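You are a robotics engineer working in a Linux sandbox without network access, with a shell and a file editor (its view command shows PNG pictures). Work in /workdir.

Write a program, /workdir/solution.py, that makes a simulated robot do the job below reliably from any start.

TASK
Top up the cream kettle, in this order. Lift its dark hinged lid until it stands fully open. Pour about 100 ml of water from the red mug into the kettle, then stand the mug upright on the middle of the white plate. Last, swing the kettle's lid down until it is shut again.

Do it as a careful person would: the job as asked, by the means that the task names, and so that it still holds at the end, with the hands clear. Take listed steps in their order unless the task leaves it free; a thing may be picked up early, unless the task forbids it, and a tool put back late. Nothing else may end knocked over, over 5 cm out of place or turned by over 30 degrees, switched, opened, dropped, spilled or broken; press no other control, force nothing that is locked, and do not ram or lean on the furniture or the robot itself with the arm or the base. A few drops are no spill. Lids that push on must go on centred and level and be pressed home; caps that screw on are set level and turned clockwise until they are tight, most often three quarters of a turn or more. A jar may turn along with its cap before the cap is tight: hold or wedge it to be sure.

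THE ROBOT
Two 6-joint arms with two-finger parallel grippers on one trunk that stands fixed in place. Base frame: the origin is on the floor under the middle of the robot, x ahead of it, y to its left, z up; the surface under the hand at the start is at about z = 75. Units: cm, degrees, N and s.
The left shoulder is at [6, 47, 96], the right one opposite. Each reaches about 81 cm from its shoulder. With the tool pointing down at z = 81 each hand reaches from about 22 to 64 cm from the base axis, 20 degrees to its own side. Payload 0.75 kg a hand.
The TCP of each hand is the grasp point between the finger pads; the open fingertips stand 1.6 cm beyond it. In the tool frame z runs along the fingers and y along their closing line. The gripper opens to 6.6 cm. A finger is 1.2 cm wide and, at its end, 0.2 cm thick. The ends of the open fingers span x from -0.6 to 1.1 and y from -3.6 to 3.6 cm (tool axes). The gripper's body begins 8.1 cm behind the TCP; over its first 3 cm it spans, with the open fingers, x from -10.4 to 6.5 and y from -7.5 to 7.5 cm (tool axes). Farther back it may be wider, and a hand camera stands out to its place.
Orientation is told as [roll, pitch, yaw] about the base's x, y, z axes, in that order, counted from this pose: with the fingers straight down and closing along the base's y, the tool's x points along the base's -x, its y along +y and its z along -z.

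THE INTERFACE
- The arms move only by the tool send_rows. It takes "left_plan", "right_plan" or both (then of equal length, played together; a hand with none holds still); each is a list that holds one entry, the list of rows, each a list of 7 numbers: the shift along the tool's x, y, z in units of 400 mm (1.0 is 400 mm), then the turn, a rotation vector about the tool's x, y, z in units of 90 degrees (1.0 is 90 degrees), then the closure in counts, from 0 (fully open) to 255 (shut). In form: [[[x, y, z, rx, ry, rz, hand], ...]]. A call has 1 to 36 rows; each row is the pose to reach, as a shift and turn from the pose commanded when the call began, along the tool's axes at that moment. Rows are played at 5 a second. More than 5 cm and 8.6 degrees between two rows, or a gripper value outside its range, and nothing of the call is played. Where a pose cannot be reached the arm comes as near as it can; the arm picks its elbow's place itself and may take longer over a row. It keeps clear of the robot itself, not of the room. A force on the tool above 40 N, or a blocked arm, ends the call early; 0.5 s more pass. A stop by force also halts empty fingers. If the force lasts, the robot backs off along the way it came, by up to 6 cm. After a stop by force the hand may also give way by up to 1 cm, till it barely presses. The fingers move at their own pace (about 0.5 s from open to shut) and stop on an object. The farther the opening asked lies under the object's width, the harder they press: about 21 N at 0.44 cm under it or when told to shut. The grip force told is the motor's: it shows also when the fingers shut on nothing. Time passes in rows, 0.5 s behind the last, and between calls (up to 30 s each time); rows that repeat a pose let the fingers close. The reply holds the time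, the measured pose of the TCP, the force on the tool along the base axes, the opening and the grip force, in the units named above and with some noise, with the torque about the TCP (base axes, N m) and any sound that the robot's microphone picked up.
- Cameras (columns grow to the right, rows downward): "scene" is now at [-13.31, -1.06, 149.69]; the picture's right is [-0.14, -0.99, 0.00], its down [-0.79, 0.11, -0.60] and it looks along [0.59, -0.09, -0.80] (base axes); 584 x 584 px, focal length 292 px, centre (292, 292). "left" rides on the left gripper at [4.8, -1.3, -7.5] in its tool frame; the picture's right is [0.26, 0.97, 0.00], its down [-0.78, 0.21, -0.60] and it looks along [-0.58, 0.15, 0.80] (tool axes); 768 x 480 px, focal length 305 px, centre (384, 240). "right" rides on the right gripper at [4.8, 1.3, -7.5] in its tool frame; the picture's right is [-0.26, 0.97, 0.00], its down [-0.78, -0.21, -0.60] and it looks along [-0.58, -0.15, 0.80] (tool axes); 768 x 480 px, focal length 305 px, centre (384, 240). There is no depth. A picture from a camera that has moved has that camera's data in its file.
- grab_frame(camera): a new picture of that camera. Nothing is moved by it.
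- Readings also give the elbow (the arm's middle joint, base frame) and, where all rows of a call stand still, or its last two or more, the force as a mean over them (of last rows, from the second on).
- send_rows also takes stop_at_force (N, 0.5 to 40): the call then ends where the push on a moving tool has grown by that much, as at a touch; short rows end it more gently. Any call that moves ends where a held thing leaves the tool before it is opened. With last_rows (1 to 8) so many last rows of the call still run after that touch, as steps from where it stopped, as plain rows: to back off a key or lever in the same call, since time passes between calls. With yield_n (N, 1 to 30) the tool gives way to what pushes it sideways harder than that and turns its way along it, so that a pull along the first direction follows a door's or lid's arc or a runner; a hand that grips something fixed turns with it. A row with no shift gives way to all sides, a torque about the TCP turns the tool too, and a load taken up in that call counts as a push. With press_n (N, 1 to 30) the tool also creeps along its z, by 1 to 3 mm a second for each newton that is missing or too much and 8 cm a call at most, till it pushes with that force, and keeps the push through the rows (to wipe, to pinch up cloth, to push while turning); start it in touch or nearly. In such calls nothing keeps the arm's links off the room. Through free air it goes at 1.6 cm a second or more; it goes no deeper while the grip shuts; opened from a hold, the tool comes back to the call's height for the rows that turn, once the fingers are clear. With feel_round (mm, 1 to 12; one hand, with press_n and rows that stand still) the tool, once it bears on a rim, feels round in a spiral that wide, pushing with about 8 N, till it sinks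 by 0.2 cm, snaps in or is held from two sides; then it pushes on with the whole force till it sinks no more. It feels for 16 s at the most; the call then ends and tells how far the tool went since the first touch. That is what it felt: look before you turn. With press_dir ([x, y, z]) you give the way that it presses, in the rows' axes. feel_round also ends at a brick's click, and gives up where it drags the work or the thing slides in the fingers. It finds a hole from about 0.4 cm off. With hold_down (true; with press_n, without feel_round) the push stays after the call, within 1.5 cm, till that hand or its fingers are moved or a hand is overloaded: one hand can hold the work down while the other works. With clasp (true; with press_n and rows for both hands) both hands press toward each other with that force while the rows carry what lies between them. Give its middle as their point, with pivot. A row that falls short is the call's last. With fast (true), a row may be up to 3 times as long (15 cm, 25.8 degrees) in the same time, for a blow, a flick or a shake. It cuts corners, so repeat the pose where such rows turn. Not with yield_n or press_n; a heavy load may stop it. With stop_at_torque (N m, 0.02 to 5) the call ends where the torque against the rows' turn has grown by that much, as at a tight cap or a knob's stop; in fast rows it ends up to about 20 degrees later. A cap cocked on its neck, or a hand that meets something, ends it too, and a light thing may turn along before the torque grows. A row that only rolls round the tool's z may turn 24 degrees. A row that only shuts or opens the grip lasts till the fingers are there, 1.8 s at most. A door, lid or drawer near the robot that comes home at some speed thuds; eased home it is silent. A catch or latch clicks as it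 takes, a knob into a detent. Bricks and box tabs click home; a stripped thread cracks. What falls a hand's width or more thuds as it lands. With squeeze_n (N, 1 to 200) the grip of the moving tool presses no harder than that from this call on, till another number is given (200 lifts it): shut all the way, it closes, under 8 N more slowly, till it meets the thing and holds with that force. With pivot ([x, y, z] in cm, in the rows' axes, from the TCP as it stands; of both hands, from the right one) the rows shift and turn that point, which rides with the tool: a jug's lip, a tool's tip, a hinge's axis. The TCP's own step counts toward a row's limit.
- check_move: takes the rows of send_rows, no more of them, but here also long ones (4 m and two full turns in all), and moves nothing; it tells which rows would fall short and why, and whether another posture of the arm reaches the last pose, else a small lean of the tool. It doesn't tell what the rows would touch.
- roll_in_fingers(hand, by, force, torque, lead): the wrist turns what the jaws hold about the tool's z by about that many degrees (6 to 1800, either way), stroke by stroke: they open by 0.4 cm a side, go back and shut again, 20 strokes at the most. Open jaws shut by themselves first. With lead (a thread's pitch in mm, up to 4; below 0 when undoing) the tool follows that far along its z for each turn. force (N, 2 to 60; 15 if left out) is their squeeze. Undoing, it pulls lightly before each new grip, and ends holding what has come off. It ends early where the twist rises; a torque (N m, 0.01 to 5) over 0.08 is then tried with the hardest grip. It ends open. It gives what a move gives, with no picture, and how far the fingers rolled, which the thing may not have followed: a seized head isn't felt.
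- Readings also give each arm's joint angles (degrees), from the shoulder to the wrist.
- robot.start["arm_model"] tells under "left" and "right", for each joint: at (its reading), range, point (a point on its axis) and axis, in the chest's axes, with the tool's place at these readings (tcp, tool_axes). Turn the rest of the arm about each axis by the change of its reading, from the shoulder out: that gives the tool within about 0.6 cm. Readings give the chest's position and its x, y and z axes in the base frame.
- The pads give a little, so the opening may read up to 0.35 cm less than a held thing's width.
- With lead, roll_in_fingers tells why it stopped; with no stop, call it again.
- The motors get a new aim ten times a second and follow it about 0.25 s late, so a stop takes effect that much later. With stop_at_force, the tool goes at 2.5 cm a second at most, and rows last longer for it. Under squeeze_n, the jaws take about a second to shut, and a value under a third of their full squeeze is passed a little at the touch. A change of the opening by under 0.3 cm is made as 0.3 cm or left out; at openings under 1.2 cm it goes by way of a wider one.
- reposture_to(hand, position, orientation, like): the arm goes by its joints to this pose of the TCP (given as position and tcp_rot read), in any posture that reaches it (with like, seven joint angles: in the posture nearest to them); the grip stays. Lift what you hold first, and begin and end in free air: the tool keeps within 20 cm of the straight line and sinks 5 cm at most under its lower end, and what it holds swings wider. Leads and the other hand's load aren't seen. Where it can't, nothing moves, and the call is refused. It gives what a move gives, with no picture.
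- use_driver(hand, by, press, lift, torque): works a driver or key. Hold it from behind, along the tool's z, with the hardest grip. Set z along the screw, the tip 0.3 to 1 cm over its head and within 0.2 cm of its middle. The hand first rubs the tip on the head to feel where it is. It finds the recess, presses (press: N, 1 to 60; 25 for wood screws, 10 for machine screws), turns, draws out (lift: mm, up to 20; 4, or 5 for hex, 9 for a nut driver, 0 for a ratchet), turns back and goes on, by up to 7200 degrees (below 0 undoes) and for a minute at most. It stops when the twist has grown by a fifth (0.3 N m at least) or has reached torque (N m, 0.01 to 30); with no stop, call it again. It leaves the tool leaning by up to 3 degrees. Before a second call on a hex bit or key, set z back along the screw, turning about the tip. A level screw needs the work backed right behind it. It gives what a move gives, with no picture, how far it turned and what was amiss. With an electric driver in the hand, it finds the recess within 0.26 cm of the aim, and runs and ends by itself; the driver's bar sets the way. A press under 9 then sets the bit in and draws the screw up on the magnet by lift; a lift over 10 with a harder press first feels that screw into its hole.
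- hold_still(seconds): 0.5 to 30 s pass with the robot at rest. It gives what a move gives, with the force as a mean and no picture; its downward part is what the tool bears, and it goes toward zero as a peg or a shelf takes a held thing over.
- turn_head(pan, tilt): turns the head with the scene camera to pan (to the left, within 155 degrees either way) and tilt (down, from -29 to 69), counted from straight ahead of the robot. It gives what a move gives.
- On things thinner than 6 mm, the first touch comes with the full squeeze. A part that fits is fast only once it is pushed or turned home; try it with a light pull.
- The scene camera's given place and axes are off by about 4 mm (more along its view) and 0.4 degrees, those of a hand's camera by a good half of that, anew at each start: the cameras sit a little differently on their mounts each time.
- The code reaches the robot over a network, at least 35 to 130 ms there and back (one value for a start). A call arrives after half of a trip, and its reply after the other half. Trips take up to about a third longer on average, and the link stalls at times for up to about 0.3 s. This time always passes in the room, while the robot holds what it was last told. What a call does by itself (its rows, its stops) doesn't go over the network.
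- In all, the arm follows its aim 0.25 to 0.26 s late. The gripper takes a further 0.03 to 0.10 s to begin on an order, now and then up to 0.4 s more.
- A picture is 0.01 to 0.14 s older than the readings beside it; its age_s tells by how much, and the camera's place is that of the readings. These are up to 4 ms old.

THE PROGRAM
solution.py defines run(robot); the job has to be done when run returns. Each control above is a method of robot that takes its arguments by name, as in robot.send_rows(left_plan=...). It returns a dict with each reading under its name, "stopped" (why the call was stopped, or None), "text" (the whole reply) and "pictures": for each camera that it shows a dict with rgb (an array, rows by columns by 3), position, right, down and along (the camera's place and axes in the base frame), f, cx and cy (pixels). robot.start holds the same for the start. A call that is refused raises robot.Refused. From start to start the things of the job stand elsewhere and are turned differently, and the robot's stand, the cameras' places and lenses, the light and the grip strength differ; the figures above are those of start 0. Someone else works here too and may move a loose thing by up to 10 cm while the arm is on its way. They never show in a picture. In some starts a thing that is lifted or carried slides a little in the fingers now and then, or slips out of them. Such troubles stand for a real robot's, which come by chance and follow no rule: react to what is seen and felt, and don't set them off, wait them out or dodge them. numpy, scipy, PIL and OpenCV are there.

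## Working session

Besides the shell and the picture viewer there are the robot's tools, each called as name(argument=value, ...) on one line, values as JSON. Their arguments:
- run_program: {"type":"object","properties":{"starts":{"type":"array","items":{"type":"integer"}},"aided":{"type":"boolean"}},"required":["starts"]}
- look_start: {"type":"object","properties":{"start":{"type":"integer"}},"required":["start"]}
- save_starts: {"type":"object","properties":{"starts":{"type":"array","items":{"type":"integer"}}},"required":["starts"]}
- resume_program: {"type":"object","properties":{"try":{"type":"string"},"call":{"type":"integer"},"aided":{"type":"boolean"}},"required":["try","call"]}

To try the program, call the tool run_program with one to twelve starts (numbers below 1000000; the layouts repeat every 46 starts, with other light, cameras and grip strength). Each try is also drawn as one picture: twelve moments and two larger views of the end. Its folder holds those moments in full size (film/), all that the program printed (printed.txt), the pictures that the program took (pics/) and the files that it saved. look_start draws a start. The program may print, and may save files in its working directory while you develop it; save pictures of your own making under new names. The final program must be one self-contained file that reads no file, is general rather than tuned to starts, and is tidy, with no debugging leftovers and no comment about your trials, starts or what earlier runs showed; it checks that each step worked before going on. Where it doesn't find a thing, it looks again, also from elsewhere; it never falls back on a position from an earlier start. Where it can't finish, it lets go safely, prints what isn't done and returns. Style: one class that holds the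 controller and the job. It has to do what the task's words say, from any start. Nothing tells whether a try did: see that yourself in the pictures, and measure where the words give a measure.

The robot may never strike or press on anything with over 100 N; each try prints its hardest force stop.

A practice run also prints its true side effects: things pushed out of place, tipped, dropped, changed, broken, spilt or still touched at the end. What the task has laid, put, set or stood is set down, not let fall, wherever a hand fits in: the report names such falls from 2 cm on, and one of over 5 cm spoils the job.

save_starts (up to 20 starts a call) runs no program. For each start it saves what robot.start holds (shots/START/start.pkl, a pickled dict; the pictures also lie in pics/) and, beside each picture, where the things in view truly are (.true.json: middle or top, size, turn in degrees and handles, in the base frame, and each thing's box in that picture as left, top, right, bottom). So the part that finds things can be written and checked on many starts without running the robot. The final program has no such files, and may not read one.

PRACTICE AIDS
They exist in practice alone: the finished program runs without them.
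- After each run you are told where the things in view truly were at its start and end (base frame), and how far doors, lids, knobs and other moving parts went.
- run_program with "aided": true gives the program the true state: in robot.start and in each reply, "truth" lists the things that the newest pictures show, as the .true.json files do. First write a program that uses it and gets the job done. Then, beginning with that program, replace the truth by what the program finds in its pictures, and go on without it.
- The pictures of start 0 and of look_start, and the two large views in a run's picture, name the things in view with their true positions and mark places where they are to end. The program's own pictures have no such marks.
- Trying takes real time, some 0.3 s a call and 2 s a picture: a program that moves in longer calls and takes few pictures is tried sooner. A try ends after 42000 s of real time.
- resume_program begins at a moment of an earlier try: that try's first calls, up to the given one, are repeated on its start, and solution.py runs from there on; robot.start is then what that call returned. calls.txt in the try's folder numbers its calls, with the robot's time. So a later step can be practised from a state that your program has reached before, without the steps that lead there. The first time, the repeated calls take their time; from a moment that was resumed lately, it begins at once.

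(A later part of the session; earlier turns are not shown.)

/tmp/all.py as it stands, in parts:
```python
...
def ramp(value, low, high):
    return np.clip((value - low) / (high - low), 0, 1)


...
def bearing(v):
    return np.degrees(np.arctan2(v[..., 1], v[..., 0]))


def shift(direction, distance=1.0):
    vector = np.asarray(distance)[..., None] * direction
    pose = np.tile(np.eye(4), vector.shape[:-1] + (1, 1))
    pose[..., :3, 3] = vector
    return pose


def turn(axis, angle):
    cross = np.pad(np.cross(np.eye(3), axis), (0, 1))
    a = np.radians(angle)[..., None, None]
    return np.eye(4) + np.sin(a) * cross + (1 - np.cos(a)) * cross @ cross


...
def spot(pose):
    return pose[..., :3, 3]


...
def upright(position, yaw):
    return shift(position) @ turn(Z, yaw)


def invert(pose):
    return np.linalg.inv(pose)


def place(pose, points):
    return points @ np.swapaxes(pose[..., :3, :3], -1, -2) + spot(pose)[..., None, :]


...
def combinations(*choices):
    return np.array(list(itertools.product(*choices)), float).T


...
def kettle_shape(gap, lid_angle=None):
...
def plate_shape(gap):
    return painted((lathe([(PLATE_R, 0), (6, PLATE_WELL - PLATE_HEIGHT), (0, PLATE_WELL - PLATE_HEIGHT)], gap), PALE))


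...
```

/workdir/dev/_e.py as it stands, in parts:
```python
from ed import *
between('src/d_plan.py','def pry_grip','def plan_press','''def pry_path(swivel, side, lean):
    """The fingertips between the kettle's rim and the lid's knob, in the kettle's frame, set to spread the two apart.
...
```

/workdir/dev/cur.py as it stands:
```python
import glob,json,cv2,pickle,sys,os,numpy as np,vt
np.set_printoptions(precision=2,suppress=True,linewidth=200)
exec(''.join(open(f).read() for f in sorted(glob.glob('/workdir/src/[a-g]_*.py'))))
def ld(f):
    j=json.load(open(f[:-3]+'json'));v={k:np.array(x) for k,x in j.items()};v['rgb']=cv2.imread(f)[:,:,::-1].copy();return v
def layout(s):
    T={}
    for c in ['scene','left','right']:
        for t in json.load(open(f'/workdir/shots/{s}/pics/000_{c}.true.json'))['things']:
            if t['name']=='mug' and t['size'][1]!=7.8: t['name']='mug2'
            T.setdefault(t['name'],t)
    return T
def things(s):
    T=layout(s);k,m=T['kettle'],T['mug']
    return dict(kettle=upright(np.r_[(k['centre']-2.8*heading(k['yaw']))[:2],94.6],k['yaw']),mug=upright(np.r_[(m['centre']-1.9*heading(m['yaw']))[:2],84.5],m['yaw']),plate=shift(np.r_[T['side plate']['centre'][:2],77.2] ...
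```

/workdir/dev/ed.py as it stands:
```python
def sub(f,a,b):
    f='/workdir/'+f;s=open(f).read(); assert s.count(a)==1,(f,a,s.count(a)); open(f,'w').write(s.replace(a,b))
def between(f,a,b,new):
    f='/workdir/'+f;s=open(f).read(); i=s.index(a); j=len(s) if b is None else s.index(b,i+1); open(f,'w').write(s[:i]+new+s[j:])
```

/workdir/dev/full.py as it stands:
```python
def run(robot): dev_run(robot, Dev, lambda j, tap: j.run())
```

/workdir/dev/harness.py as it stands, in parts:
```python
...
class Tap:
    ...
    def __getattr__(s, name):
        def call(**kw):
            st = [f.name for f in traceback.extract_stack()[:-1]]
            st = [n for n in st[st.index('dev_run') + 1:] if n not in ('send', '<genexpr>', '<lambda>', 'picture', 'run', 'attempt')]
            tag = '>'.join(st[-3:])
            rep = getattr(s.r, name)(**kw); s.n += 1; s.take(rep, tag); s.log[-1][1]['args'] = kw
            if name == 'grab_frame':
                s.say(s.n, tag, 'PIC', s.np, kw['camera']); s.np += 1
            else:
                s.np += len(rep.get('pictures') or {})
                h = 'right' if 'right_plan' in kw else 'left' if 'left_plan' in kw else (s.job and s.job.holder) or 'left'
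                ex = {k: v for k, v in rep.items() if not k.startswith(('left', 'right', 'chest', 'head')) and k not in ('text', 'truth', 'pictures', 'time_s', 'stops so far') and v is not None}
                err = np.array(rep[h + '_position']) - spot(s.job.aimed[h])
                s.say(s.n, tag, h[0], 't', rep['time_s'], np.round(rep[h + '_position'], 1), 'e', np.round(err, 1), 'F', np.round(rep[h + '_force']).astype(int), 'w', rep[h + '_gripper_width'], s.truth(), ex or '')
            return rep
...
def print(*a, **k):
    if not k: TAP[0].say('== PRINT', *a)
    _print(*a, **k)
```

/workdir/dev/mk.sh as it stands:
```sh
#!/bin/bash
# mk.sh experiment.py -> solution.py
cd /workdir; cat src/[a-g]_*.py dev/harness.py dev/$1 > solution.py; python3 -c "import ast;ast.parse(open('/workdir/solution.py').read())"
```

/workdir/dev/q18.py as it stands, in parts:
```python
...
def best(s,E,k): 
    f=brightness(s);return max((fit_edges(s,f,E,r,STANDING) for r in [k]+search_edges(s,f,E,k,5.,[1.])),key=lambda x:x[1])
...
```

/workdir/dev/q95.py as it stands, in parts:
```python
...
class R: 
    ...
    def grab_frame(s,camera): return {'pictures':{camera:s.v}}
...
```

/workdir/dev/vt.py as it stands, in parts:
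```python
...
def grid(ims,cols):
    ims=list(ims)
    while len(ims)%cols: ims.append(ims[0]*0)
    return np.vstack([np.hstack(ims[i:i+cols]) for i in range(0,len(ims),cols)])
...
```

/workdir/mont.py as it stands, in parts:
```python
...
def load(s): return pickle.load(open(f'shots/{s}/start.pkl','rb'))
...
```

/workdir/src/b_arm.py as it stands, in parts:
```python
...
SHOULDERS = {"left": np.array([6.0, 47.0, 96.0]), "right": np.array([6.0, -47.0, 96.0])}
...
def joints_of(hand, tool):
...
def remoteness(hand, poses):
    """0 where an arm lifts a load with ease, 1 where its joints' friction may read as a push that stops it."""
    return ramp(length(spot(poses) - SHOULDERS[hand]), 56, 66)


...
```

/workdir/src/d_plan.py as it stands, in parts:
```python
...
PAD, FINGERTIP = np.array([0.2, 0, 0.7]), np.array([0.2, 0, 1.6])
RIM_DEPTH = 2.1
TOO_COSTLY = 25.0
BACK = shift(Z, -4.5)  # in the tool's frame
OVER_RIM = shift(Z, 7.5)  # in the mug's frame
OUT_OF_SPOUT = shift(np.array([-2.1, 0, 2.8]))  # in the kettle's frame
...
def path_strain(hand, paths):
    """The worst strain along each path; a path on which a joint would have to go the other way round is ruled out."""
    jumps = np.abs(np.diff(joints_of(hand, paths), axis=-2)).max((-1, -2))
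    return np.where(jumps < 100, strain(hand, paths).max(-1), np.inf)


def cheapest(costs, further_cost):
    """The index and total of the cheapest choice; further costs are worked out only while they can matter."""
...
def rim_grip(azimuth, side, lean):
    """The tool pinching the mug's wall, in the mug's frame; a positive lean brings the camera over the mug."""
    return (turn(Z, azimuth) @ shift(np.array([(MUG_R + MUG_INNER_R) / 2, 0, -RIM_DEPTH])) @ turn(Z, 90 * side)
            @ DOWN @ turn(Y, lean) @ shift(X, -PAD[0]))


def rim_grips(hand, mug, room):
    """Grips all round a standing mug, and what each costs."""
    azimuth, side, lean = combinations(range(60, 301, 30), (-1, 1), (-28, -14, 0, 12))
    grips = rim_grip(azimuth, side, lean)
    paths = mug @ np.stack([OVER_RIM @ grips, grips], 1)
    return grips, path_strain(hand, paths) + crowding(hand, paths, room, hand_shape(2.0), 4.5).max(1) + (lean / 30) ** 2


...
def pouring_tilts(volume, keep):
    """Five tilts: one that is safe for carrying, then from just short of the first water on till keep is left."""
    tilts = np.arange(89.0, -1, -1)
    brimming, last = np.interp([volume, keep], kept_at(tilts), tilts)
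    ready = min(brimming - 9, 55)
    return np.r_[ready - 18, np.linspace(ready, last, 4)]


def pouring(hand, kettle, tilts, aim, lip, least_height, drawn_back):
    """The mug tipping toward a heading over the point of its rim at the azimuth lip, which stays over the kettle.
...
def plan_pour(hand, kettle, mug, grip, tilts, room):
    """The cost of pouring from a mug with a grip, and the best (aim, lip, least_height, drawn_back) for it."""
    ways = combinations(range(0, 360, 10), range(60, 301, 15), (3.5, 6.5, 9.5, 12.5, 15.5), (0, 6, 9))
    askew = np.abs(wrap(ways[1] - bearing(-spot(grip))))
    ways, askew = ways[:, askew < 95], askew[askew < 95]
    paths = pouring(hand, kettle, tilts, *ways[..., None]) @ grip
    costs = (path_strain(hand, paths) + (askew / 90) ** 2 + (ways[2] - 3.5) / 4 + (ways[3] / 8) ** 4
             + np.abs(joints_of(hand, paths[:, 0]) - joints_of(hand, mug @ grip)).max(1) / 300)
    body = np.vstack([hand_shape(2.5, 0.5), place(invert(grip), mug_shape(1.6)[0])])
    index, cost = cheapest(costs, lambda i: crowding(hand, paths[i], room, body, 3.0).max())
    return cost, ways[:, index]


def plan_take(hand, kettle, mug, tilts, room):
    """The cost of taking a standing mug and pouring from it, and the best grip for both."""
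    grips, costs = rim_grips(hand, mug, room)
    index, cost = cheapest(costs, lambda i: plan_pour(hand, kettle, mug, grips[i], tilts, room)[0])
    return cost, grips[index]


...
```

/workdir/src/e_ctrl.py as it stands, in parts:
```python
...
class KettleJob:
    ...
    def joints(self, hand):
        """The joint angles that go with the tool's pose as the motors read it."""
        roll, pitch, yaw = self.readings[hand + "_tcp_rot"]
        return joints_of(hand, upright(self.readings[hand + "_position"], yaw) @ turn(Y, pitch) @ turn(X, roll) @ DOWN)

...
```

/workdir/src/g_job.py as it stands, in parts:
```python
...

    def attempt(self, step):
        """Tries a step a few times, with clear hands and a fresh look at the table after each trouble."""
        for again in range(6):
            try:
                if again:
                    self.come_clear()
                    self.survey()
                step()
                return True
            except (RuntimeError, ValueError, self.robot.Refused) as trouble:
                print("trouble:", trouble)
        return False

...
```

```bash
cd /workdir/dev; cat > q106.py <<'E'
from cur import *
from multiprocessing import Pool
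def one(a):
    s,h=a
    T=things(s);k=T['kettle'];m=T['mug']
    room=cKDTree(np.vstack([place(k,kettle_shape(.8,82)[0]),place(T['plate'],plate_shape(.8)[0])]))
    tilts=pouring_tilts(140,40);o=[]
    azimuth, side, lean = combinations(range(60, 301, 30), (-1, 1), (-28, -14, 0, 12))
    grips,costs=rim_grips(h,m,room)
    for i in range(len(grips)):
        g=rim_grip(azimuth[i],side[i],lean[i]*.75)
        c,w=plan_pour(h,k,m,g,tilts,room)
        q=joints_of(h,pouring(h,k,tilts,*w)@g)
        o.append((c,f'{s} {h} az{azimuth[i]:.0f} s{side[i]:.0f} l{lean[i]:.0f} take{costs[i]:.1f} c{c:.1f} {w} elbow{q[:,2].round()} roll{q[[0,-1],3].round()} bend{q[:,4].min():.0f} spin{q[[0,-1],5].round()}'))
    return '\n'.join(x[1] for x in sorted(o)[:6])
if __name__=='__main__':
    with Pool(2) as p:
        for o in p.imap(one,[(int(a),h) for a in sys.argv[1:] for h in SHOULDERS]): print(o)
E
time python3 q106.py 21 10 22; cat > q107.py <<'E'
from cur import *
rows=[]
for d in sorted(glob.glob('/workdir/runs/0[4-9]*/log.pkl')):
    if d.split('/')[-2][:3]=='073': continue
    try: L=pickle.load(open(d,'rb'))
    except Exception: continue
    cur=None
    for i,(t,r) in enumerate(L+[('end',{})]):
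        J=r.get('job') or {}
        if J.get('holder') and J.get('mug_in_tool') is not None:
            mi=J['mug_in_tool'];l=np.degrees(np.arcsin(mi[0,2]))
            if cur is None: cur=dict(l0=l,az=bearing(spot(invert(mi))),y=np.sign(mi[1,3]))
            if t.endswith('tip>move') and 'l1' not in cur: cur['l1']=l
        elif cur:
            if 'l1' in cur: rows.append(cur)
            cur=None
for a in (-28,-14,0,12):
    v=[c['l1']-c['l0'] for c in rows if abs(c['l0']-a)<4];print(a,len(v),np.percentile(v,[0,10,50,90,100]) if v else '')
E
python3 q107.py
```

```text
21 left az60 s1 l-28 take0.9 c4.6 [  0.  285.   12.5   9. ] elbow[59. 55. 64. 71. 77.] roll[ -21. -113.] bend36 spin[ 0. 73.]
21 left az300 s1 l-28 takeinf c4.9 [  0.  165.   12.5   9. ] elbow[59. 55. 64. 71. 77.] roll[ -21. -113.] bend36 spin[ 0. 73.]
21 left az270 s1 l-28 takeinf c5.0 [  0.  135.   12.5   9. ] elbow[59. 55. 64. 71. 77.] roll[ -21. -113.] bend36 spin[ 0. 73.]
21 left az210 s1 l-28 takeinf c5.0 [ 0.  75.  12.5  9. ] elbow[59. 55. 64. 71. 77.] roll[ -21. -113.] bend36 spin[ 0. 73.]
21 left az240 s1 l-28 takeinf c5.1 [  0.  105.   12.5   9. ] elbow[59. 55. 64. 71. 77.] roll[ -21. -113.] bend36 spin[ 0. 73.]
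21 left az90 s1 l-28 take1.5 c5.3 [  0.  300.   12.5   9. ] elbow[51. 49. 59. 68. 74.] roll[ -13. -105.] bend32 spin[-21.  51.]
21 right az240 s1 l-28 takeinf c6.7 [100.  150.    6.5   9. ] elbow[47. 47. 58. 63. 66.] roll[ -30. -130.] bend32 spin[ 39. 134.]
21 right az270 s1 l-28 takeinf c6.8 [100.  180.    6.5   9. ] elbow[47. 47. 58. 63. 66.] roll[ -30. -130.] bend32 spin[ 39. 134.]
21 right az300 s1 l-28 takeinf c7.0 [100.  210.    6.5   9. ] elbow[47. 47. 58. 63. 66.] roll[ -30. -130.] bend32 spin[ 39. 134.]
21 right az210 s1 l-28 take1.2 c120.7 [100.  120.    6.5   9. ] elbow[47. 47. 58. 63. 66.] roll[ -30. -130.] bend32 spin[ 39. 134.]
21 right az120 s-1 l-14 take13.7 cinf [  0.  210.    3.5   0. ] elbow[11. 11. 11. 11. 11.] roll[-40. -92.] bend129 spin[111.  85.]
21 right az120 s-1 l-28 takeinf cinf [  0.  210.    3.5   0. ] elbow[11. 11. 11. 11. 11.] roll[ -51. -105.] bend132 spin[106.  78.]
10 left az150 s-1 l-28 takeinf c3.5 [ 10.  300.   12.5   6. ] elbow[55. 60. 69. 76. 82.] roll[ 12. 110.] bend30 spin[ 22. -56.]
10 left az120 s-1 l-28 takeinf c3.6 [ 10.  270.   12.5   6. ] elbow[55. 60. 69. 76. 82.] roll[ 12. 110.] bend30 spin[ 22. -56.]
10 left az90 s-1 l-28 takeinf c3.7 [ 10.  240.   12.5   6. ] elbow[55. 60. 69. 76. 82.] roll[ 12. 110.] bend30 spin[ 22. -56.]
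10 left az270 s-1 l-28 take0.9 c3.7 [10.  60.  12.5  6. ] elbow[55. 60. 69. 76. 82.] roll[ 12. 110.] bend30 spin[ 22. -56.]
10 left az60 s-1 l-28 takeinf c3.8 [ 10.  210.   12.5   6. ] elbow[55. 60. 69. 76. 82.] roll[ 12. 110.] bend30 spin[ 22. -56.]
10 left az300 s-1 l-28 takeinf c3.8 [10.  90.  12.5  6. ] elbow[55. 60. 69. 76. 82.] roll[ 12. 110.] bend30 spin[ 22. -56.]
10 right az120 s-1 l-14 takeinf cinf [  0.  210.    3.5   0. ] elbow[11. 11. 11. 11. 11.] roll[-30. -85.] bend54 spin[47. 83.]
10 right az120 s-1 l-28 takeinf cinf [  0.  210.    3.5   0. ] elbow[11. 11. 11. 11. 11.] roll[ -39. -100.] bend54 spin[51. 94.]
10 right az120 s-1 l0 takeinf cinf [  0.  210.    3.5   0. ] elbow[11. 11. 11. 11. 11.] roll[-22. -70.] bend57 spin[44. 73.]
10 right az120 s-1 l12 take356.5 cinf [  0.  210.    3.5   0. ] elbow[11. 11. 11. 11. 11.] roll[-15. -59.] bend60 spin[42. 65.]
10 right az120 s1 l-14 take0.2 cinf [  0.  210.    3.5   0. ] elbow[11. 11. 11. 11. 11.] roll[-14. -57.] bend61 spin[-138. -116.]
10 right az120 s1 l-28 take0.9 cinf [  0.  210.    3.5   0. ] elbow[11. 11. 11. 11. 11.] roll[ -7. -46.] bend67 spin[-139. -123.]
22 left az300 s-1 l12 takeinf c1.6 [ 70.  150.    3.5   6. ] elbow[ 62.  76.  89.  98. 106.] roll[ 16. 138.] bend20 spin[104. -24.]
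22 left az60 s-1 l12 takeinf c1.6 [ 70.  270.    3.5   6. ] elbow[ 62.  76.  89.  98. 106.] roll[ 16. 138.] bend20 spin[104. -24.]
22 left az300 s1 l-28 take10.6 c1.7 [ 90.  195.    6.5   0. ] elbow[55. 82. 90. 94. 96.] roll[ 39. 127.] bend41 spin[ -63. -153.]
22 left az90 s-1 l12 takeinf c1.7 [ 70.  300.    3.5   6. ] elbow[ 62.  76.  89.  98. 106.] roll[ 16. 138.] bend20 spin[104. -24.]
22 left az270 s1 l-28 take0.9 c1.9 [ 90.  165.    6.5   0. ] elbow[55. 82. 90. 94. 96.] roll[ 39. 127.] bend41 spin[ -63. -153.]
22 left az120 s-1 l12 takeinf c2.0 [ 70.  300.    6.5   6. ] elbow[ 52.  70.  84.  93. 101.] roll[ 14. 118.] bend19 spin[ 78. -33.]
22 right az60 s1 l-28 take1.0 c3.4 [110.  285.    3.5   9. ] elbow[60. 52. 62. 69. 73.] roll[ -31. -112.] bend46 spin[15. 77.]
22 right az270 s1 l-28 take0.9 c3.7 [110.  150.    3.5   9. ] elbow[63. 54. 63. 68. 72.] roll[ -40. -113.] bend51 spin[36. 93.]
22 right az300 s1 l-28 take10.6 c3.7 [110.  180.    3.5   9. ] elbow[63. 54. 63. 68. 72.] roll[ -40. -113.] bend51 spin[36. 93.]
22 right az90 s1 l-28 take0.9 c5.4 [110.  300.    3.5   9. ] elbow[54. 47. 59. 67. 73.] roll[ -22. -108.] bend42 spin[-7. 59.]
22 right az240 s1 l-28 takeinf c5.5 [110.  135.    6.5   9. ] elbow[63. 52. 61. 65. 67.] roll[ -45. -110.] bend58 spin[ 55. 102.]
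22 right az180 s1 l-28 take0.9 c13.1 [100.   60.    3.5   9. ] elbow[62. 45. 54. 60. 63.] roll[ -45. -104.] bend63 spin[47. 84.]
-28 14 [-3.13  1.96  6.16  9.05 12.27]
-14 30 [-1.43  0.93  2.37  5.26  7.05]
0 7 [-2.58 -0.97  0.38  0.81  0.94]
12 6 [-8.71 -8.39 -4.47 -3.16 -3.13]
real	1m6.357s
user	1m31.535s
sys	0m4.971s
```

```bash
cd /workdir; cat > solution.py <<'E'
def run(robot):
    s = robot.start
    print({k: v for k, v in s.items() if k.startswith('left') or k in ('stopped', 'heard')})
    for k in range(2):
        r = robot.grab_frame(camera='scene')
        print([(t['centre'], t['yaw'], t['tilt']) for t in r['truth'] if t['name'] == 'mug'])
        robot.hold_still(seconds=1)
E
cd dev; python3 - <<'E'
from cur import *
F=sorted(glob.glob('/workdir/runs/075_start1032/pics/*left.png'))[-4:]
for f in F:
    v=ld(f);print(f[-14:],v['position'],v['along'])
vt.out(vt.grid([cv2.resize(ld(f)['rgb'],(576,360)) for f in F],2))
E
```

```text
s/155_left.png [23.87  9.36 99.92] [ 0.3  -0.69 -0.66]
s/158_left.png [16.14  2.82 99.58] [ 0.57 -0.11 -0.81]
s/162_left.png [31.2  -3.35 98.87] [-0.33 -0.12 -0.94]
s/170_left.png [31.1  -3.65 92.89] [-0.35 -0.11 -0.93]
```

View /workdir/v/a.png

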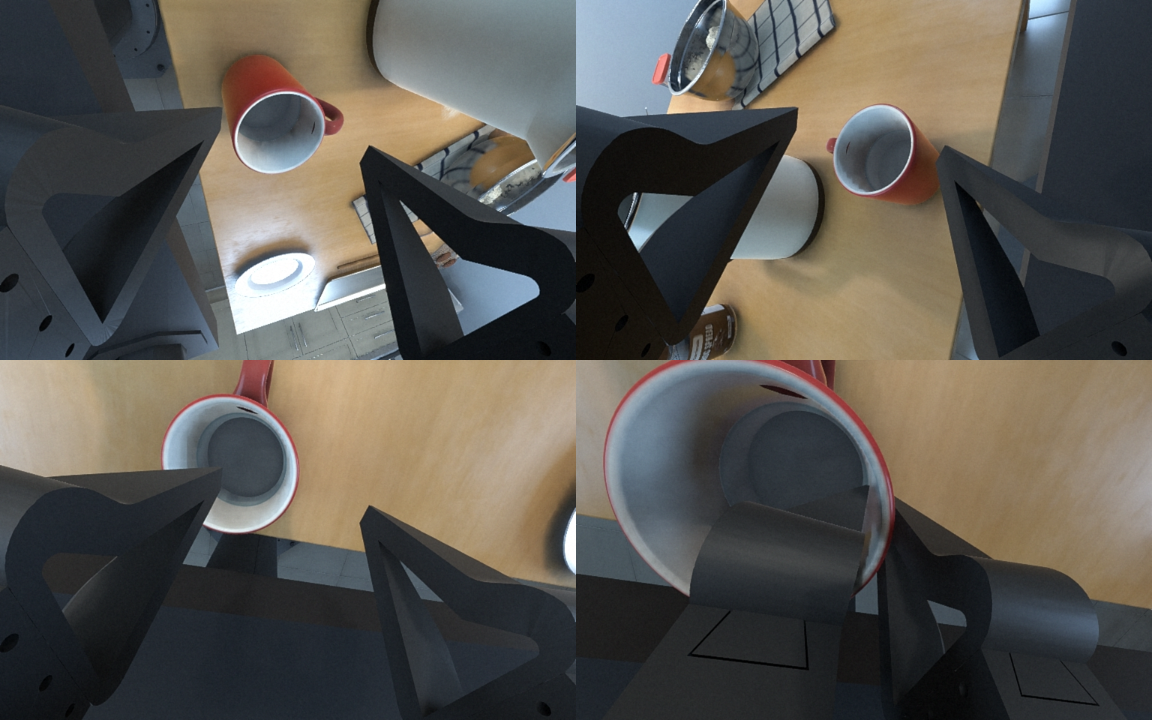

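resume_program(try="075_start1032", call=139, aided=true)

```text
start 1032: the program ran to its end; ended at 461 s after 4 calls; force stops 0; side effects: mug tipped; spilled 142 ml or g; something was spilt; picture: runs/077_start1032/film.png
truly, at the start (base frame, cm): kettle lid middle [49.3, 8.6, 94.9], turned to -0.0 degrees (shut 0.0, open 82.0); mug middle [34.1, -10.2, 79.7], turned -78.0 degrees; kettle middle [50.5, 11.2, 84.8], turned 65.0 degrees; side plate middle [33.6, -44.2, 76.1], turned -124.0 degrees
truly, at the end (base frame, cm): kettle lid middle [51.4, 13.1, 100.6], turned to 82.0 degrees (shut 0.0, open 82.0); mug middle [34.8, -9.0, 78.1], turned 11.0 degrees; kettle middle [50.3, 11.2, 84.8], turned 59.0 degrees; side plate middle [33.6, -44.2, 76.1], turned -124.0 degrees; lid middle [57.0, 32.0, 85.3], turned -80.0 degrees; choc spread jar middle [57.0, 32.0, 80.5], turned -80.0 degrees
truly, parts that move: kettle lid turns from 0 (shut) to 82 (open) degrees: -0 at the start, -0 to 82 on the way, 82 at the end; dial turns from 0 (shut) to 355 (open) degrees: 0 at the start, 0 to 0 on the way, 0 at the end; kitchen scale tare button slides from 0 (shut) to 2 (open) mm: -0 at the start, -0 to -0 on the way, -0 at the end
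{'stopped': 'stopped in row 10 (left hand): the held thing left the tool; the commanded pose is now the measured one', 'left_position': [29.2, -1.11, 93.12], 'left_tcp_rot': [1.4, 16.1, -178.2], 'left_force': [-0.4, 6.1, -3.0], 'left_moment': [-0.41, -0.02, -0.15], 'left_gripper_width': 0.0, 'left_grip_force': 26.0, 'left_joint angles': [69.7, 33.3, 0.0, 67.2, -15.5, 73.5, -105.0], 'left_elbow': [13.38, 26.91, 117.81], "left joints allow a turn about the tool's z of": [70.0, -280.0]}
[([34.8, -9.0, 78.1], 11.0, 89)]
[([34.8, -9.0, 78.1], 11.0, 89)]
```

```bash
cd /workdir/dev; python3 - <<'E'
from ed import *
sub('src/d_plan.py','''RIM_DEPTH = 2.1
''','''RIM_DEPTH = 2.1
RIM_GRIPS = combinations(range(60, 301, 30), (-1, 1), (-28, -14, 0, 12))  # azimuth, side, lean
LEAN_KEPT = 0.75  # the lifted mug pivots between the pads, so only this share of the lean stays
''')
sub('src/d_plan.py','''    azimuth, side, lean = combinations(range(60, 301, 30), (-1, 1), (-28, -14, 0, 12))
    grips = rim_grip(azimuth, side, lean)
''','''    grips, lean = rim_grip(*RIM_GRIPS), RIM_GRIPS[2]
''')
sub('src/d_plan.py','''    index, cost = cheapest(costs, lambda i: plan_pour(hand, kettle, mug, grips[i], tilts, room)[0])
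''','''    holds = rim_grip(*RIM_GRIPS[:2], LEAN_KEPT * RIM_GRIPS[2])
    index, cost = cheapest(costs, lambda i: plan_pour(hand, kettle, mug, holds[i], tilts, room)[0])
''')
sub('src/d_plan.py','''    costs = (path_strain(hand, paths) + (askew / 90) ** 2 + (ways[2] - 3.5) / 4 + (ways[3] / 8) ** 4
             + np.abs(joints_of(hand, paths[:, 0]) - joints_of(hand, mug @ grip)).max(1) / 300)
''','''    joints = joints_of(hand, paths)
    costs = (path_strain(hand, paths) + 2 * ramp(joints[..., 2].min(1), 66, 48) ** 2 + (askew / 90) ** 2
             + (ways[2] - 3.5) / 4 + (ways[3] / 8) ** 4 + np.abs(joints[:, 0] - joints_of(hand, mug @ grip)).max(1) / 300)
''')
between('src/g_job.py','    def attempt(self, step):','def run(robot):','''    def succeeds(self, action, tries=1):
        for _ in range(tries):
            try:
                action()
                return True
            except (RuntimeError, ValueError, self.robot.Refused) as trouble:
                print("trouble:", trouble)
        return False

    def attempt(self, step):
        """Tries a step a few times, with clear hands and a fresh look at the table after each trouble."""
        for _ in range(6):
            if self.succeeds(step):
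                return True
            if not (self.succeeds(self.come_clear, 14) and self.succeeds(self.survey, 3)):
                break
        return False

    def run(self):
        steps = {"find the things": self.get_ready, "open the lid": self.open_lid, "pour the water": self.pour,
                 "stand the mug on the plate": self.stand_mug_on_plate, "shut the lid": self.shut_lid}
        for done, step in enumerate(steps.values()):
            if not self.attempt(step):
                print("not done:", ", ".join(list(steps)[done:]))
                return
        print("done")


''')
E
sed -i "s/'run', 'attempt')/'run', 'attempt', 'succeeds')/" harness.py
cat > q108.py <<'E'
from cur import *
from multiprocessing import Pool
def one(s):
    T=things(s);k=T['kettle']
    room=cKDTree(np.vstack([place(k,kettle_shape(.8,82)[0]),place(T['plate'],plate_shape(.8)[0])]))
    tilts=pouring_tilts(150,50);best=[]
    for h in SHOULDERS:
      for i,m in enumerate([T['mug']]+[upright(np.array([28,0,84.5]),y) for y in(0,120,240)]):
        extra=2*remoteness(h,np.array([m,k])).max()+(i>0)*2
        if best and extra>min(b[0] for b in best): continue
        c,g=plan_take(h,k,m,tilts,room);best.append((c+extra,h,i,g,m))
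    c,h,i,g,m=min(best,key=lambda b:b[0]);l=np.degrees(np.arcsin(invert(g)[0,2]))
    o=f'{s} {h[0]} st{i} c{c:.1f} az{bearing(spot(g)):.0f} l{l:.0f} |'
    for n,(f,dz) in enumerate(((.25,0),(.45,.5),(0,0),(.5,1.5))):
        gg=shift(Z,dz)@g@turn(Y,-l*f)
        cc,w=plan_pour(h,k,m,gg,tilts,room);q=joints_of(h,pouring(h,k,tilts,*w)@gg)
        o+=f' {cc:.1f}/{q[:,2].min():.0f}'+(' '+','.join('%g'%x for x in w) if n==0 else '')
    return o
if __name__=='__main__':
    with Pool(2) as p:
        for o in p.imap(one,[int(a) for a in sys.argv[1:]] or range(46)): print(o)
E
time python3 q108.py
```

```text
Still running in the background as job /tmp/bash_jobs.1000/92416c4e99e0 (pid 15606).
```

```bash
cat /tmp/bash_jobs.1000/92416c4e99e0/stdout /tmp/bash_jobs.1000/92416c4e99e0/stderr; top -bn1 | head -12
```

```text
top - 23:28:37 up 1 day,  3:07,  0 users,  load average: 2.01, 2.01, 1.56
Tasks: 83 total, 3 running, 80 sleep, 0 d-sleep, 0 stopped, 0 zombie
%Cpu(s): 97.7 us,  2.3 sy,  0.0 ni,  0.0 id,  0.0 wa,  0.0 hi,  0.0 si,  0.0 st 
MiB Mem :   3984.7 total,   3465.0 free,    505.1 used,    256.8 buff/cache     
MiB Swap:      0.0 total,      0.0 free,      0.0 used.   3479.6 avail Mem 

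  PID USER      PR  NI    VIRT    RES    SHR S  %CPU  %MEM     TIME+ COMMAND
15615 agent     20   0  473044  70660  17136 R  99.1   1.7  20:16.34 python3.13
15614 agent     20   0  477752  75368  17136 R  94.2   1.8  20:17.71 python3.13
 1550 root      20   0   42112  24324   5548 S   5.0   0.6  12:35.90 python3.13
    1 root      10 -10   66532  14420  10192 S   0.0   0.4   5:41.73 process_a+
    2 root      20   0       0      0      0 S   0.0   0.0   0:00.01 kthreadd
```

```bash
cat /tmp/bash_jobs.1000/92416c4e99e0/stdout; cd /workdir/dev; cat > q109.py <<'E'
from cur import *
import time
for s in (0,21):
    T=things(s);k=T['kettle'];m=T['mug']
    room=cKDTree(np.vstack([place(k,kettle_shape(.8,82)[0]),place(T['plate'],plate_shape(.8)[0])]))
    for h in SHOULDERS:
        t=time.process_time();c,g=plan_take(h,k,m,pouring_tilts(150,50),room);print(s,h,c,time.process_time()-t,flush=True)
E
timeout 300 python3 q109.py
```

```text
0 left 1.900625985717996 9.59282265
0 right inf 6.265607129999999
21 left 6.547528190279784 2.3430966059999996
21 right 62.55129705636204 3.537510316999999
```

```bash
cat /tmp/bash_jobs.1000/92416c4e99e0/stdout; cd /workdir
```

```text
0 l st1 c2.8 az-93 l12 | 0.7/63 90,135,3.5,0 0.8/61 0.6/70 0.8/65
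1 l st3 c2.5 az-57 l-14 | 0.3/65 80,135,3.5,0 0.4/65 0.3/70 0.5/62
2 l st0 c4.0 az-117 l-14 | 2.9/65 340,105,12.5,6 3.1/60 2.9/65 3.2/62
3 l st3 c7.1 az117 l-28 | 3.7/66 30,255,15.5,6 4.0/63 3.4/59 4.2/63
4 l st3 c6.0 az-57 l-14 | 3.2/63 30,180,12.5,6 3.5/58 3.1/65 2.9/66
5 r st0 c3.9 az63 l-28 | 1.1/61 80,285,3.5,6 2.1/54 0.8/65 2.7/59
6 l st0 c2.0 az57 l12 | 1.8/66 60,240,6.5,6 2.4/64 1.6/65 2.2/65
7 l st0 c3.0 az63 l-14 | 2.7/63 350,255,12.5,6 2.8/64 2.7/66 2.6/62
8 l st3 c4.9 az-87 l12 | 2.7/56 280,60,3.5,6 3.0/54 1.6/63 3.0/54
9 l st0 c4.4 az63 l-14 | 2.7/62 340,285,12.5,0 2.8/66 2.6/63 2.5/67
10 l st0 c6.3 az-93 l-28 | 4.1/55 20,60,12.5,6 7.8/49 3.6/57 9.4/47
11 l st0 c0.8 az-57 l-14 | 0.6/74 80,135,3.5,0 0.6/70 0.6/78 0.6/68
12 l st1 c3.6 az-123 l12 | 1.4/64 90,150,3.5,0 1.5/61 1.4/60 1.6/59
13 l st0 c3.4 az87 l-14 | 2.5/56 70,240,9.5,0 3.1/66 2.4/61 2.9/65
14 l st0 c2.3 az57 l12 | 2.1/72 70,270,3.5,6 2.7/63 1.3/74 2.7/63
15 l st1 c3.6 az-123 l12 | 1.4/63 90,150,3.5,0 1.6/60 1.3/60 1.7/59
16 l st0 c3.2 az-123 l-28 | 0.9/70 300,60,3.5,6 0.9/63 0.9/59 1.0/61
17 l st0 c3.6 az-63 l12 | 2.7/64 70,150,3.5,6 3.2/65 2.2/60 3.1/69
18 l st3 c7.2 az-87 l-28 | 3.4/61 330,120,12.5,6 3.6/60 3.2/64 3.6/61
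19 l st3 c4.2 az63 l12 | 1.7/60 270,150,3.5,0 2.0/56 1.6/57 2.1/66
20 l st0 c5.0 az-57 l-28 | 2.7/67 20,135,12.5,6 2.9/65 2.7/66 2.8/63
21 l st0 c8.5 az63 l-28 | 5.7/53 0,285,12.5,9 7.7/49 5.1/53 8.9/47
22 l st3 c4.5 az-63 l12 | 2.3/59 70,150,3.5,6 3.2/71 1.8/60 3.1/70
23 l st0 c2.2 az-63 l12 | 2.0/61 90,210,3.5,0 2.3/58 1.8/58 2.4/57
24 l st0 c2.7 az123 l12 | 2.5/58 270,210,3.5,0 2.7/54 1.7/56 3.0/53
25 l st2 c2.5 az-93 l-14 | 0.3/68 280,75,3.5,0 0.5/67 0.3/72 0.5/65
26 l st0 c1.7 az-93 l-14 | 1.3/61 280,75,3.5,6 1.4/59 1.2/62 1.4/58
27 l st0 c1.1 az63 l-14 | 0.3/76 80,240,3.5,0 0.3/73 0.3/80 0.3/71
28 l st0 c0.5 az87 l-0 | 0.5/66 90,300,3.5,0 0.5/65 0.5/66 0.6/63
29 l st0 c3.5 az57 l-14 | 2.8/68 0,210,12.5,6 2.9/63 2.8/64 2.7/67
30 l st0 c2.9 az-57 l-14 | 2.7/67 10,135,12.5,6 2.7/65 2.7/67 2.2/64
31 l st2 c2.9 az123 l-14 | 0.6/73 80,300,3.5,6 0.6/71 0.6/75 0.6/70
32 l st0 c0.6 az63 l-0 | 0.5/68 270,210,3.5,0 0.5/67 0.5/68 0.5/66
33 l st2 c2.6 az-93 l-14 | 0.4/62 280,75,3.5,0 0.6/61 0.3/67 0.6/72
34 l st0 c4.1 az87 l-28 | 2.5/63 50,255,12.5,0 2.4/59 2.4/67 2.8/54
35 l st2 c2.9 az63 l-14 | 0.7/67 90,255,3.5,6 0.7/63 0.5/65 0.7/65
36 l st0 c4.1 az63 l-28 | 2.5/66 280,270,12.5,0 2.9/59 2.7/62 3.1/57
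37 l st0 c2.4 az117 l-14 | 2.2/60 70,270,9.5,0 2.6/55 2.1/65 2.6/58
38 l st0 c0.6 az-57 l-14 | 0.3/68 80,135,3.5,0 0.4/67 0.3/72 0.4/65
39 l st2 c3.1 az123 l-0 | 1.1/68 80,285,6.5,0 1.1/68 1.1/68 0.5/68
40 l st2 c3.0 az63 l-0 | 1.0/58 270,210,3.5,0 1.1/57 1.0/58 1.1/58
41 l st0 c1.6 az-123 l-0 | 1.6/120 280,75,6.5,0 1.6/119 1.6/120 1.5/119
42 l st0 c4.2 az147 l-14 | 2.8/71 0,300,12.5,6 2.8/66 2.8/75 2.6/70
43 l st3 c2.8 az-57 l-14 | 0.5/64 90,165,3.5,0 0.7/76 0.4/65 0.7/71
44 l st2 c2.5 az-123 l-14 | 0.3/65 280,60,3.5,0 0.4/63 0.3/68 0.4/61
45 l st3 c5.6 az147 l-28 | 2.7/67 60,285,12.5,0 2.7/56 3.0/71 3.2/60
```

```bash
cd /workdir/dev; ./mk.sh full.py
```

```text
(no output)
```

run_program(starts=[1033,1034,58,67,792,65], aided=true)

```text
start 1033: the program ran to its end; ended at 1193 s after 353 calls; force stops 1, the hardest at 40 N; side effects: none; picture: runs/078_start1033/film.png
truly, at the start (base frame, cm): kettle lid middle [57.3, 4.8, 94.9], turned to -0.0 degrees (shut 0.0, open 82.0); mug middle [36.6, -2.3, 79.7], turned 167.0 degrees; kettle middle [57.1, 7.6, 84.8], turned 96.0 degrees; side plate middle [31.7, -43.3, 76.1], turned 74.0 degrees; teaspoon middle [35.0, 60.0, 75.7], turned -90.0 degrees
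truly, at the end (base frame, cm): kettle lid middle [57.5, 4.8, 94.9], turned to -0.0 degrees (shut 0.0, open 82.0); mug middle [29.8, -43.1, 80.2], turned 176.0 degrees; kettle middle [56.9, 7.5, 84.8], turned 102.0 degrees; side plate middle [31.7, -43.3, 76.1], turned 74.0 degrees; teaspoon middle [35.0, 60.0, 75.7], turned -90.0 degrees; dial middle [55.0, 69.5, 79.8], turned to 0.0 degrees (shut 0.0, open 355.0)
truly, parts that move: kettle lid turns from 0 (shut) to 82 (open) degrees: -0 at the start, -0 to 82 on the way, -0 at the end; dial turns from 0 (shut) to 355 (open) degrees: 0 at the start, 0 to 0 on the way, 0 at the end; kettle switch turns from 0 (shut) to 14 (open) degrees: 0 at the start, 0 to 0 on the way, 0 at the end
trouble: the mug doesn't sit well in the fingers
trouble: the left arm was stopped: stopped in row 26 (left hand): the force on the tool passed its limit at 40 N (the readings are from after the stop); the commanded pose is now the measured one
poured about 100 ml
done

start 1034: the program ran to its end; ended at 786 s after 240 calls; force stops 0; side effects: spilled 14 ml or g; something was spilt; picture: runs/078_start1034/film.png
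truly, at the start (base frame, cm): kettle lid middle [46.6, 9.3, 94.9], turned to -0.0 degrees (shut 0.0, open 82.0); mug middle [30.3, -12.5, 79.7], turned -82.0 degrees; kettle middle [47.6, 11.9, 84.8], turned 69.0 degrees; side plate middle [31.3, -38.6, 76.1], turned -178.0 degrees; lid middle [52.0, 32.0, 85.3], turned -80.0 degrees
truly, at the end (base frame, cm): kettle lid middle [46.7, 9.4, 94.9], turned to -0.0 degrees (shut 0.0, open 82.0); mug middle [31.1, -40.1, 80.2], turned -85.0 degrees; kettle middle [47.7, 12.0, 84.8], turned 70.0 degrees; side plate middle [31.3, -38.6, 76.1], turned -178.0 degrees; teaspoon middle [30.0, 60.0, 75.7], turned -90.0 degrees; dial middle [50.0, 69.5, 79.8], turned to 0.0 degrees (shut 0.0, open 355.0); lid middle [52.0, 32.0, 85.3], turned -80.0 degrees; kitchen timer middle [50.0, 69.5, 76.7], turned -75.0 degrees
truly, parts that move: kettle lid turns from 0 (shut) to 82 (open) degrees: -0 at the start, -0 to 82 on the way, -0 at the end; dial turns from 0 (shut) to 355 (open) degrees: 0 at the start, 0 to 0 on the way, 0 at the end; kettle switch turns from 0 (shut) to 14 (open) degrees: 0 at the start, 0 to 0 on the way, 0 at the end; kitchen scale tare button slides from 0 (shut) to 2 (open) mm: -0 at the start, -0 to -0 on the way, -0 at the end
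trouble: the right arm was stopped: stopped in row 6 (right hand): the held thing left the tool; the commanded pose is now the measured one
poured about 104 ml
trouble: the left fingers didn't get a good hold
done

start 58: the program ran to its end; ended at 808 s after 239 calls; force stops 0; side effects: none; picture: runs/078_start58/film.png
truly, at the start (base frame, cm): kettle lid middle [39.2, 13.7, 94.9], turned to -0.0 degrees (shut 0.0, open 82.0); mug middle [27.4, -14.4, 79.7], turned -121.0 degrees; kettle middle [38.9, 16.5, 84.8], turned 97.0 degrees; side plate middle [31.2, -34.2, 76.1], turned 93.0 degrees
truly, at the end (base frame, cm): kettle lid middle [39.2, 13.8, 94.9], turned to -0.0 degrees (shut 0.0, open 82.0); mug middle [30.4, -35.8, 80.2], turned -119.0 degrees; kettle middle [38.9, 16.6, 84.8], turned 98.0 degrees; side plate middle [31.2, -34.2, 76.1], turned 93.0 degrees; lid middle [52.0, 37.0, 85.3], turned -80.0 degrees; teaspoon middle [30.0, 65.0, 75.7], turned -90.0 degrees; dial middle [50.0, 74.5, 79.8], turned to 0.0 degrees (shut 0.0, open 355.0); choc spread jar middle [52.0, 37.0, 80.5], turned -80.0 degrees
truly, parts that move: kettle lid turns from 0 (shut) to 82 (open) degrees: -0 at the start, -0 to 82 on the way, -0 at the end; dial turns from 0 (shut) to 355 (open) degrees: 0 at the start, 0 to 0 on the way, 0 at the end; kitchen scale tare button slides from 0 (shut) to 2 (open) mm: -0 at the start, -0 to -0 on the way, -0 at the end; kettle switch turns from 0 (shut) to 14 (open) degrees: -0 at the start, -0 to -0 on the way, 0 at the end
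poured about 100 ml
trouble: the left arm was stopped: stopped in row 18 (left hand): the held thing left the tool; the commanded pose is now the measured one
done

start 67: the program ran to its end; ended at 753 s after 234 calls; force stops 0; side effects: none; picture: runs/078_start67/film.png
truly, at the start (base frame, cm): kettle lid middle [57.3, 4.8, 94.9], turned to -0.0 degrees (shut 0.0, open 82.0); mug middle [36.6, -2.3, 79.7], turned 167.0 degrees; kettle middle [57.1, 7.6, 84.8], turned 96.0 degrees; side plate middle [31.7, -43.3, 76.1], turned 74.0 degrees; teaspoon middle [35.0, 60.0, 75.7], turned -90.0 degrees
truly, at the end (base frame, cm): kettle lid middle [57.3, 4.7, 94.9], turned to -0.0 degrees (shut 0.0, open 82.0); mug middle [30.1, -42.4, 80.2], turned 161.0 degrees; kettle middle [57.1, 7.5, 84.8], turned 95.0 degrees; side plate middle [31.7, -43.3, 76.1], turned 74.0 degrees; teaspoon middle [35.0, 60.0, 75.7], turned -90.0 degrees; dial middle [55.0, 69.5, 79.8], turned to 0.0 degrees (shut 0.0, open 355.0); lid middle [57.0, 32.0, 85.3], turned -80.0 degrees
truly, parts that move: kettle lid turns from 0 (shut) to 82 (open) degrees: -0 at the start, -0 to 82 on the way, -0 at the end; dial turns from 0 (shut) to 355 (open) degrees: 0 at the start, 0 to 0 on the way, 0 at the end; kettle switch turns from 0 (shut) to 14 (open) degrees: 0 at the start, 0 to 0 on the way, 0 at the end
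poured about 97 ml
done

start 792: the program ran to its end; ended at 917 s after 262 calls; force stops 0; side effects: spilled 11 ml or g; something was spilt; picture: runs/078_start792/film.png
truly, at the start (base frame, cm): kettle lid middle [61.9, 18.9, 94.9], turned to -0.0 degrees (shut 0.0, open 82.0); mug middle [37.5, -3.7, 79.7], turned -166.0 degrees; kettle middle [59.1, 18.6, 84.8], turned -173.0 degrees; side plate middle [33.9, -23.0, 76.1], turned -89.0 degrees
truly, at the end (base frame, cm): kettle lid middle [61.9, 19.1, 94.9], turned to -0.0 degrees (shut 0.0, open 82.0); mug middle [32.0, -23.1, 80.2], turned -176.0 degrees; kettle middle [59.1, 19.1, 84.8], turned -177.0 degrees; side plate middle [33.9, -23.0, 76.1], turned -89.0 degrees; lid middle [62.0, 47.0, 85.3], turned -80.0 degrees; teaspoon middle [40.0, 75.0, 75.7], turned -90.0 degrees
truly, parts that move: kettle lid turns from 0 (shut) to 82 (open) degrees: -0 at the start, -0 to 82 on the way, -0 at the end; kettle switch turns from 0 (shut) to 14 (open) degrees: -0 at the start, -0 to -0 on the way, 0 at the end; kitchen scale tare button slides from 0 (shut) to 2 (open) mm: -0 at the start, -0 to -0 on the way, -0 at the end
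trouble: the left arm was stopped: stopped in row 9 (left hand): the held thing left the tool; the commanded pose is now the measured one
poured about 99 ml
done

start 65: the program ran to its end; ended at 1024 s after 294 calls; force stops 1, the hardest at 40 N; side effects: none; picture: runs/078_start65/film.png
truly, at the start (base frame, cm): kettle lid middle [46.3, 14.7, 94.9], turned to -0.0 degrees (shut 0.0, open 82.0); mug middle [35.3, -12.3, 79.7], turned -70.0 degrees; kettle middle [43.8, 13.6, 84.8], turned -155.0 degrees; side plate middle [29.8, -32.4, 76.1], turned -5.0 degrees; kettle switch middle [37.5, 21.3, 77.2], turned to -0.0 degrees (shut 0.0, open 14.0)
truly, at the end (base frame, cm): kettle lid middle [46.3, 14.8, 94.9], turned to -0.0 degrees (shut 0.0, open 82.0); mug middle [28.5, -33.6, 80.2], turned -140.0 degrees; kettle middle [43.7, 13.7, 84.8], turned -157.0 degrees; side plate middle [29.8, -32.4, 76.1], turned -5.0 degrees; teaspoon middle [30.0, 65.0, 75.7], turned -90.0 degrees; lid middle [52.0, 37.0, 85.3], turned -80.0 degrees; dial middle [50.0, 74.5, 79.8], turned to 0.0 degrees (shut 0.0, open 355.0); choc spread jar middle [52.0, 37.0, 80.5], turned -80.0 degrees
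truly, parts that move: kettle lid turns from 0 (shut) to 82 (open) degrees: -0 at the start, -0 to 82 on the way, -0 at the end; kettle switch turns from 0 (shut) to 14 (open) degrees: -0 at the start, -0 to -0 on the way, 0 at the end; dial turns from 0 (shut) to 355 (open) degrees: 0 at the start, 0 to 0 on the way, 0 at the end; kitchen scale tare button slides from 0 (shut) to 2 (open) mm: -0 at the start, -0 to -0 on the way, -0 at the end
trouble: the left arm was stopped: stopped in row 4 (left hand): the force on the tool passed its limit at 40 N (the readings are from after the stop); the commanded pose is now the measured one
poured about 101 ml
done
```

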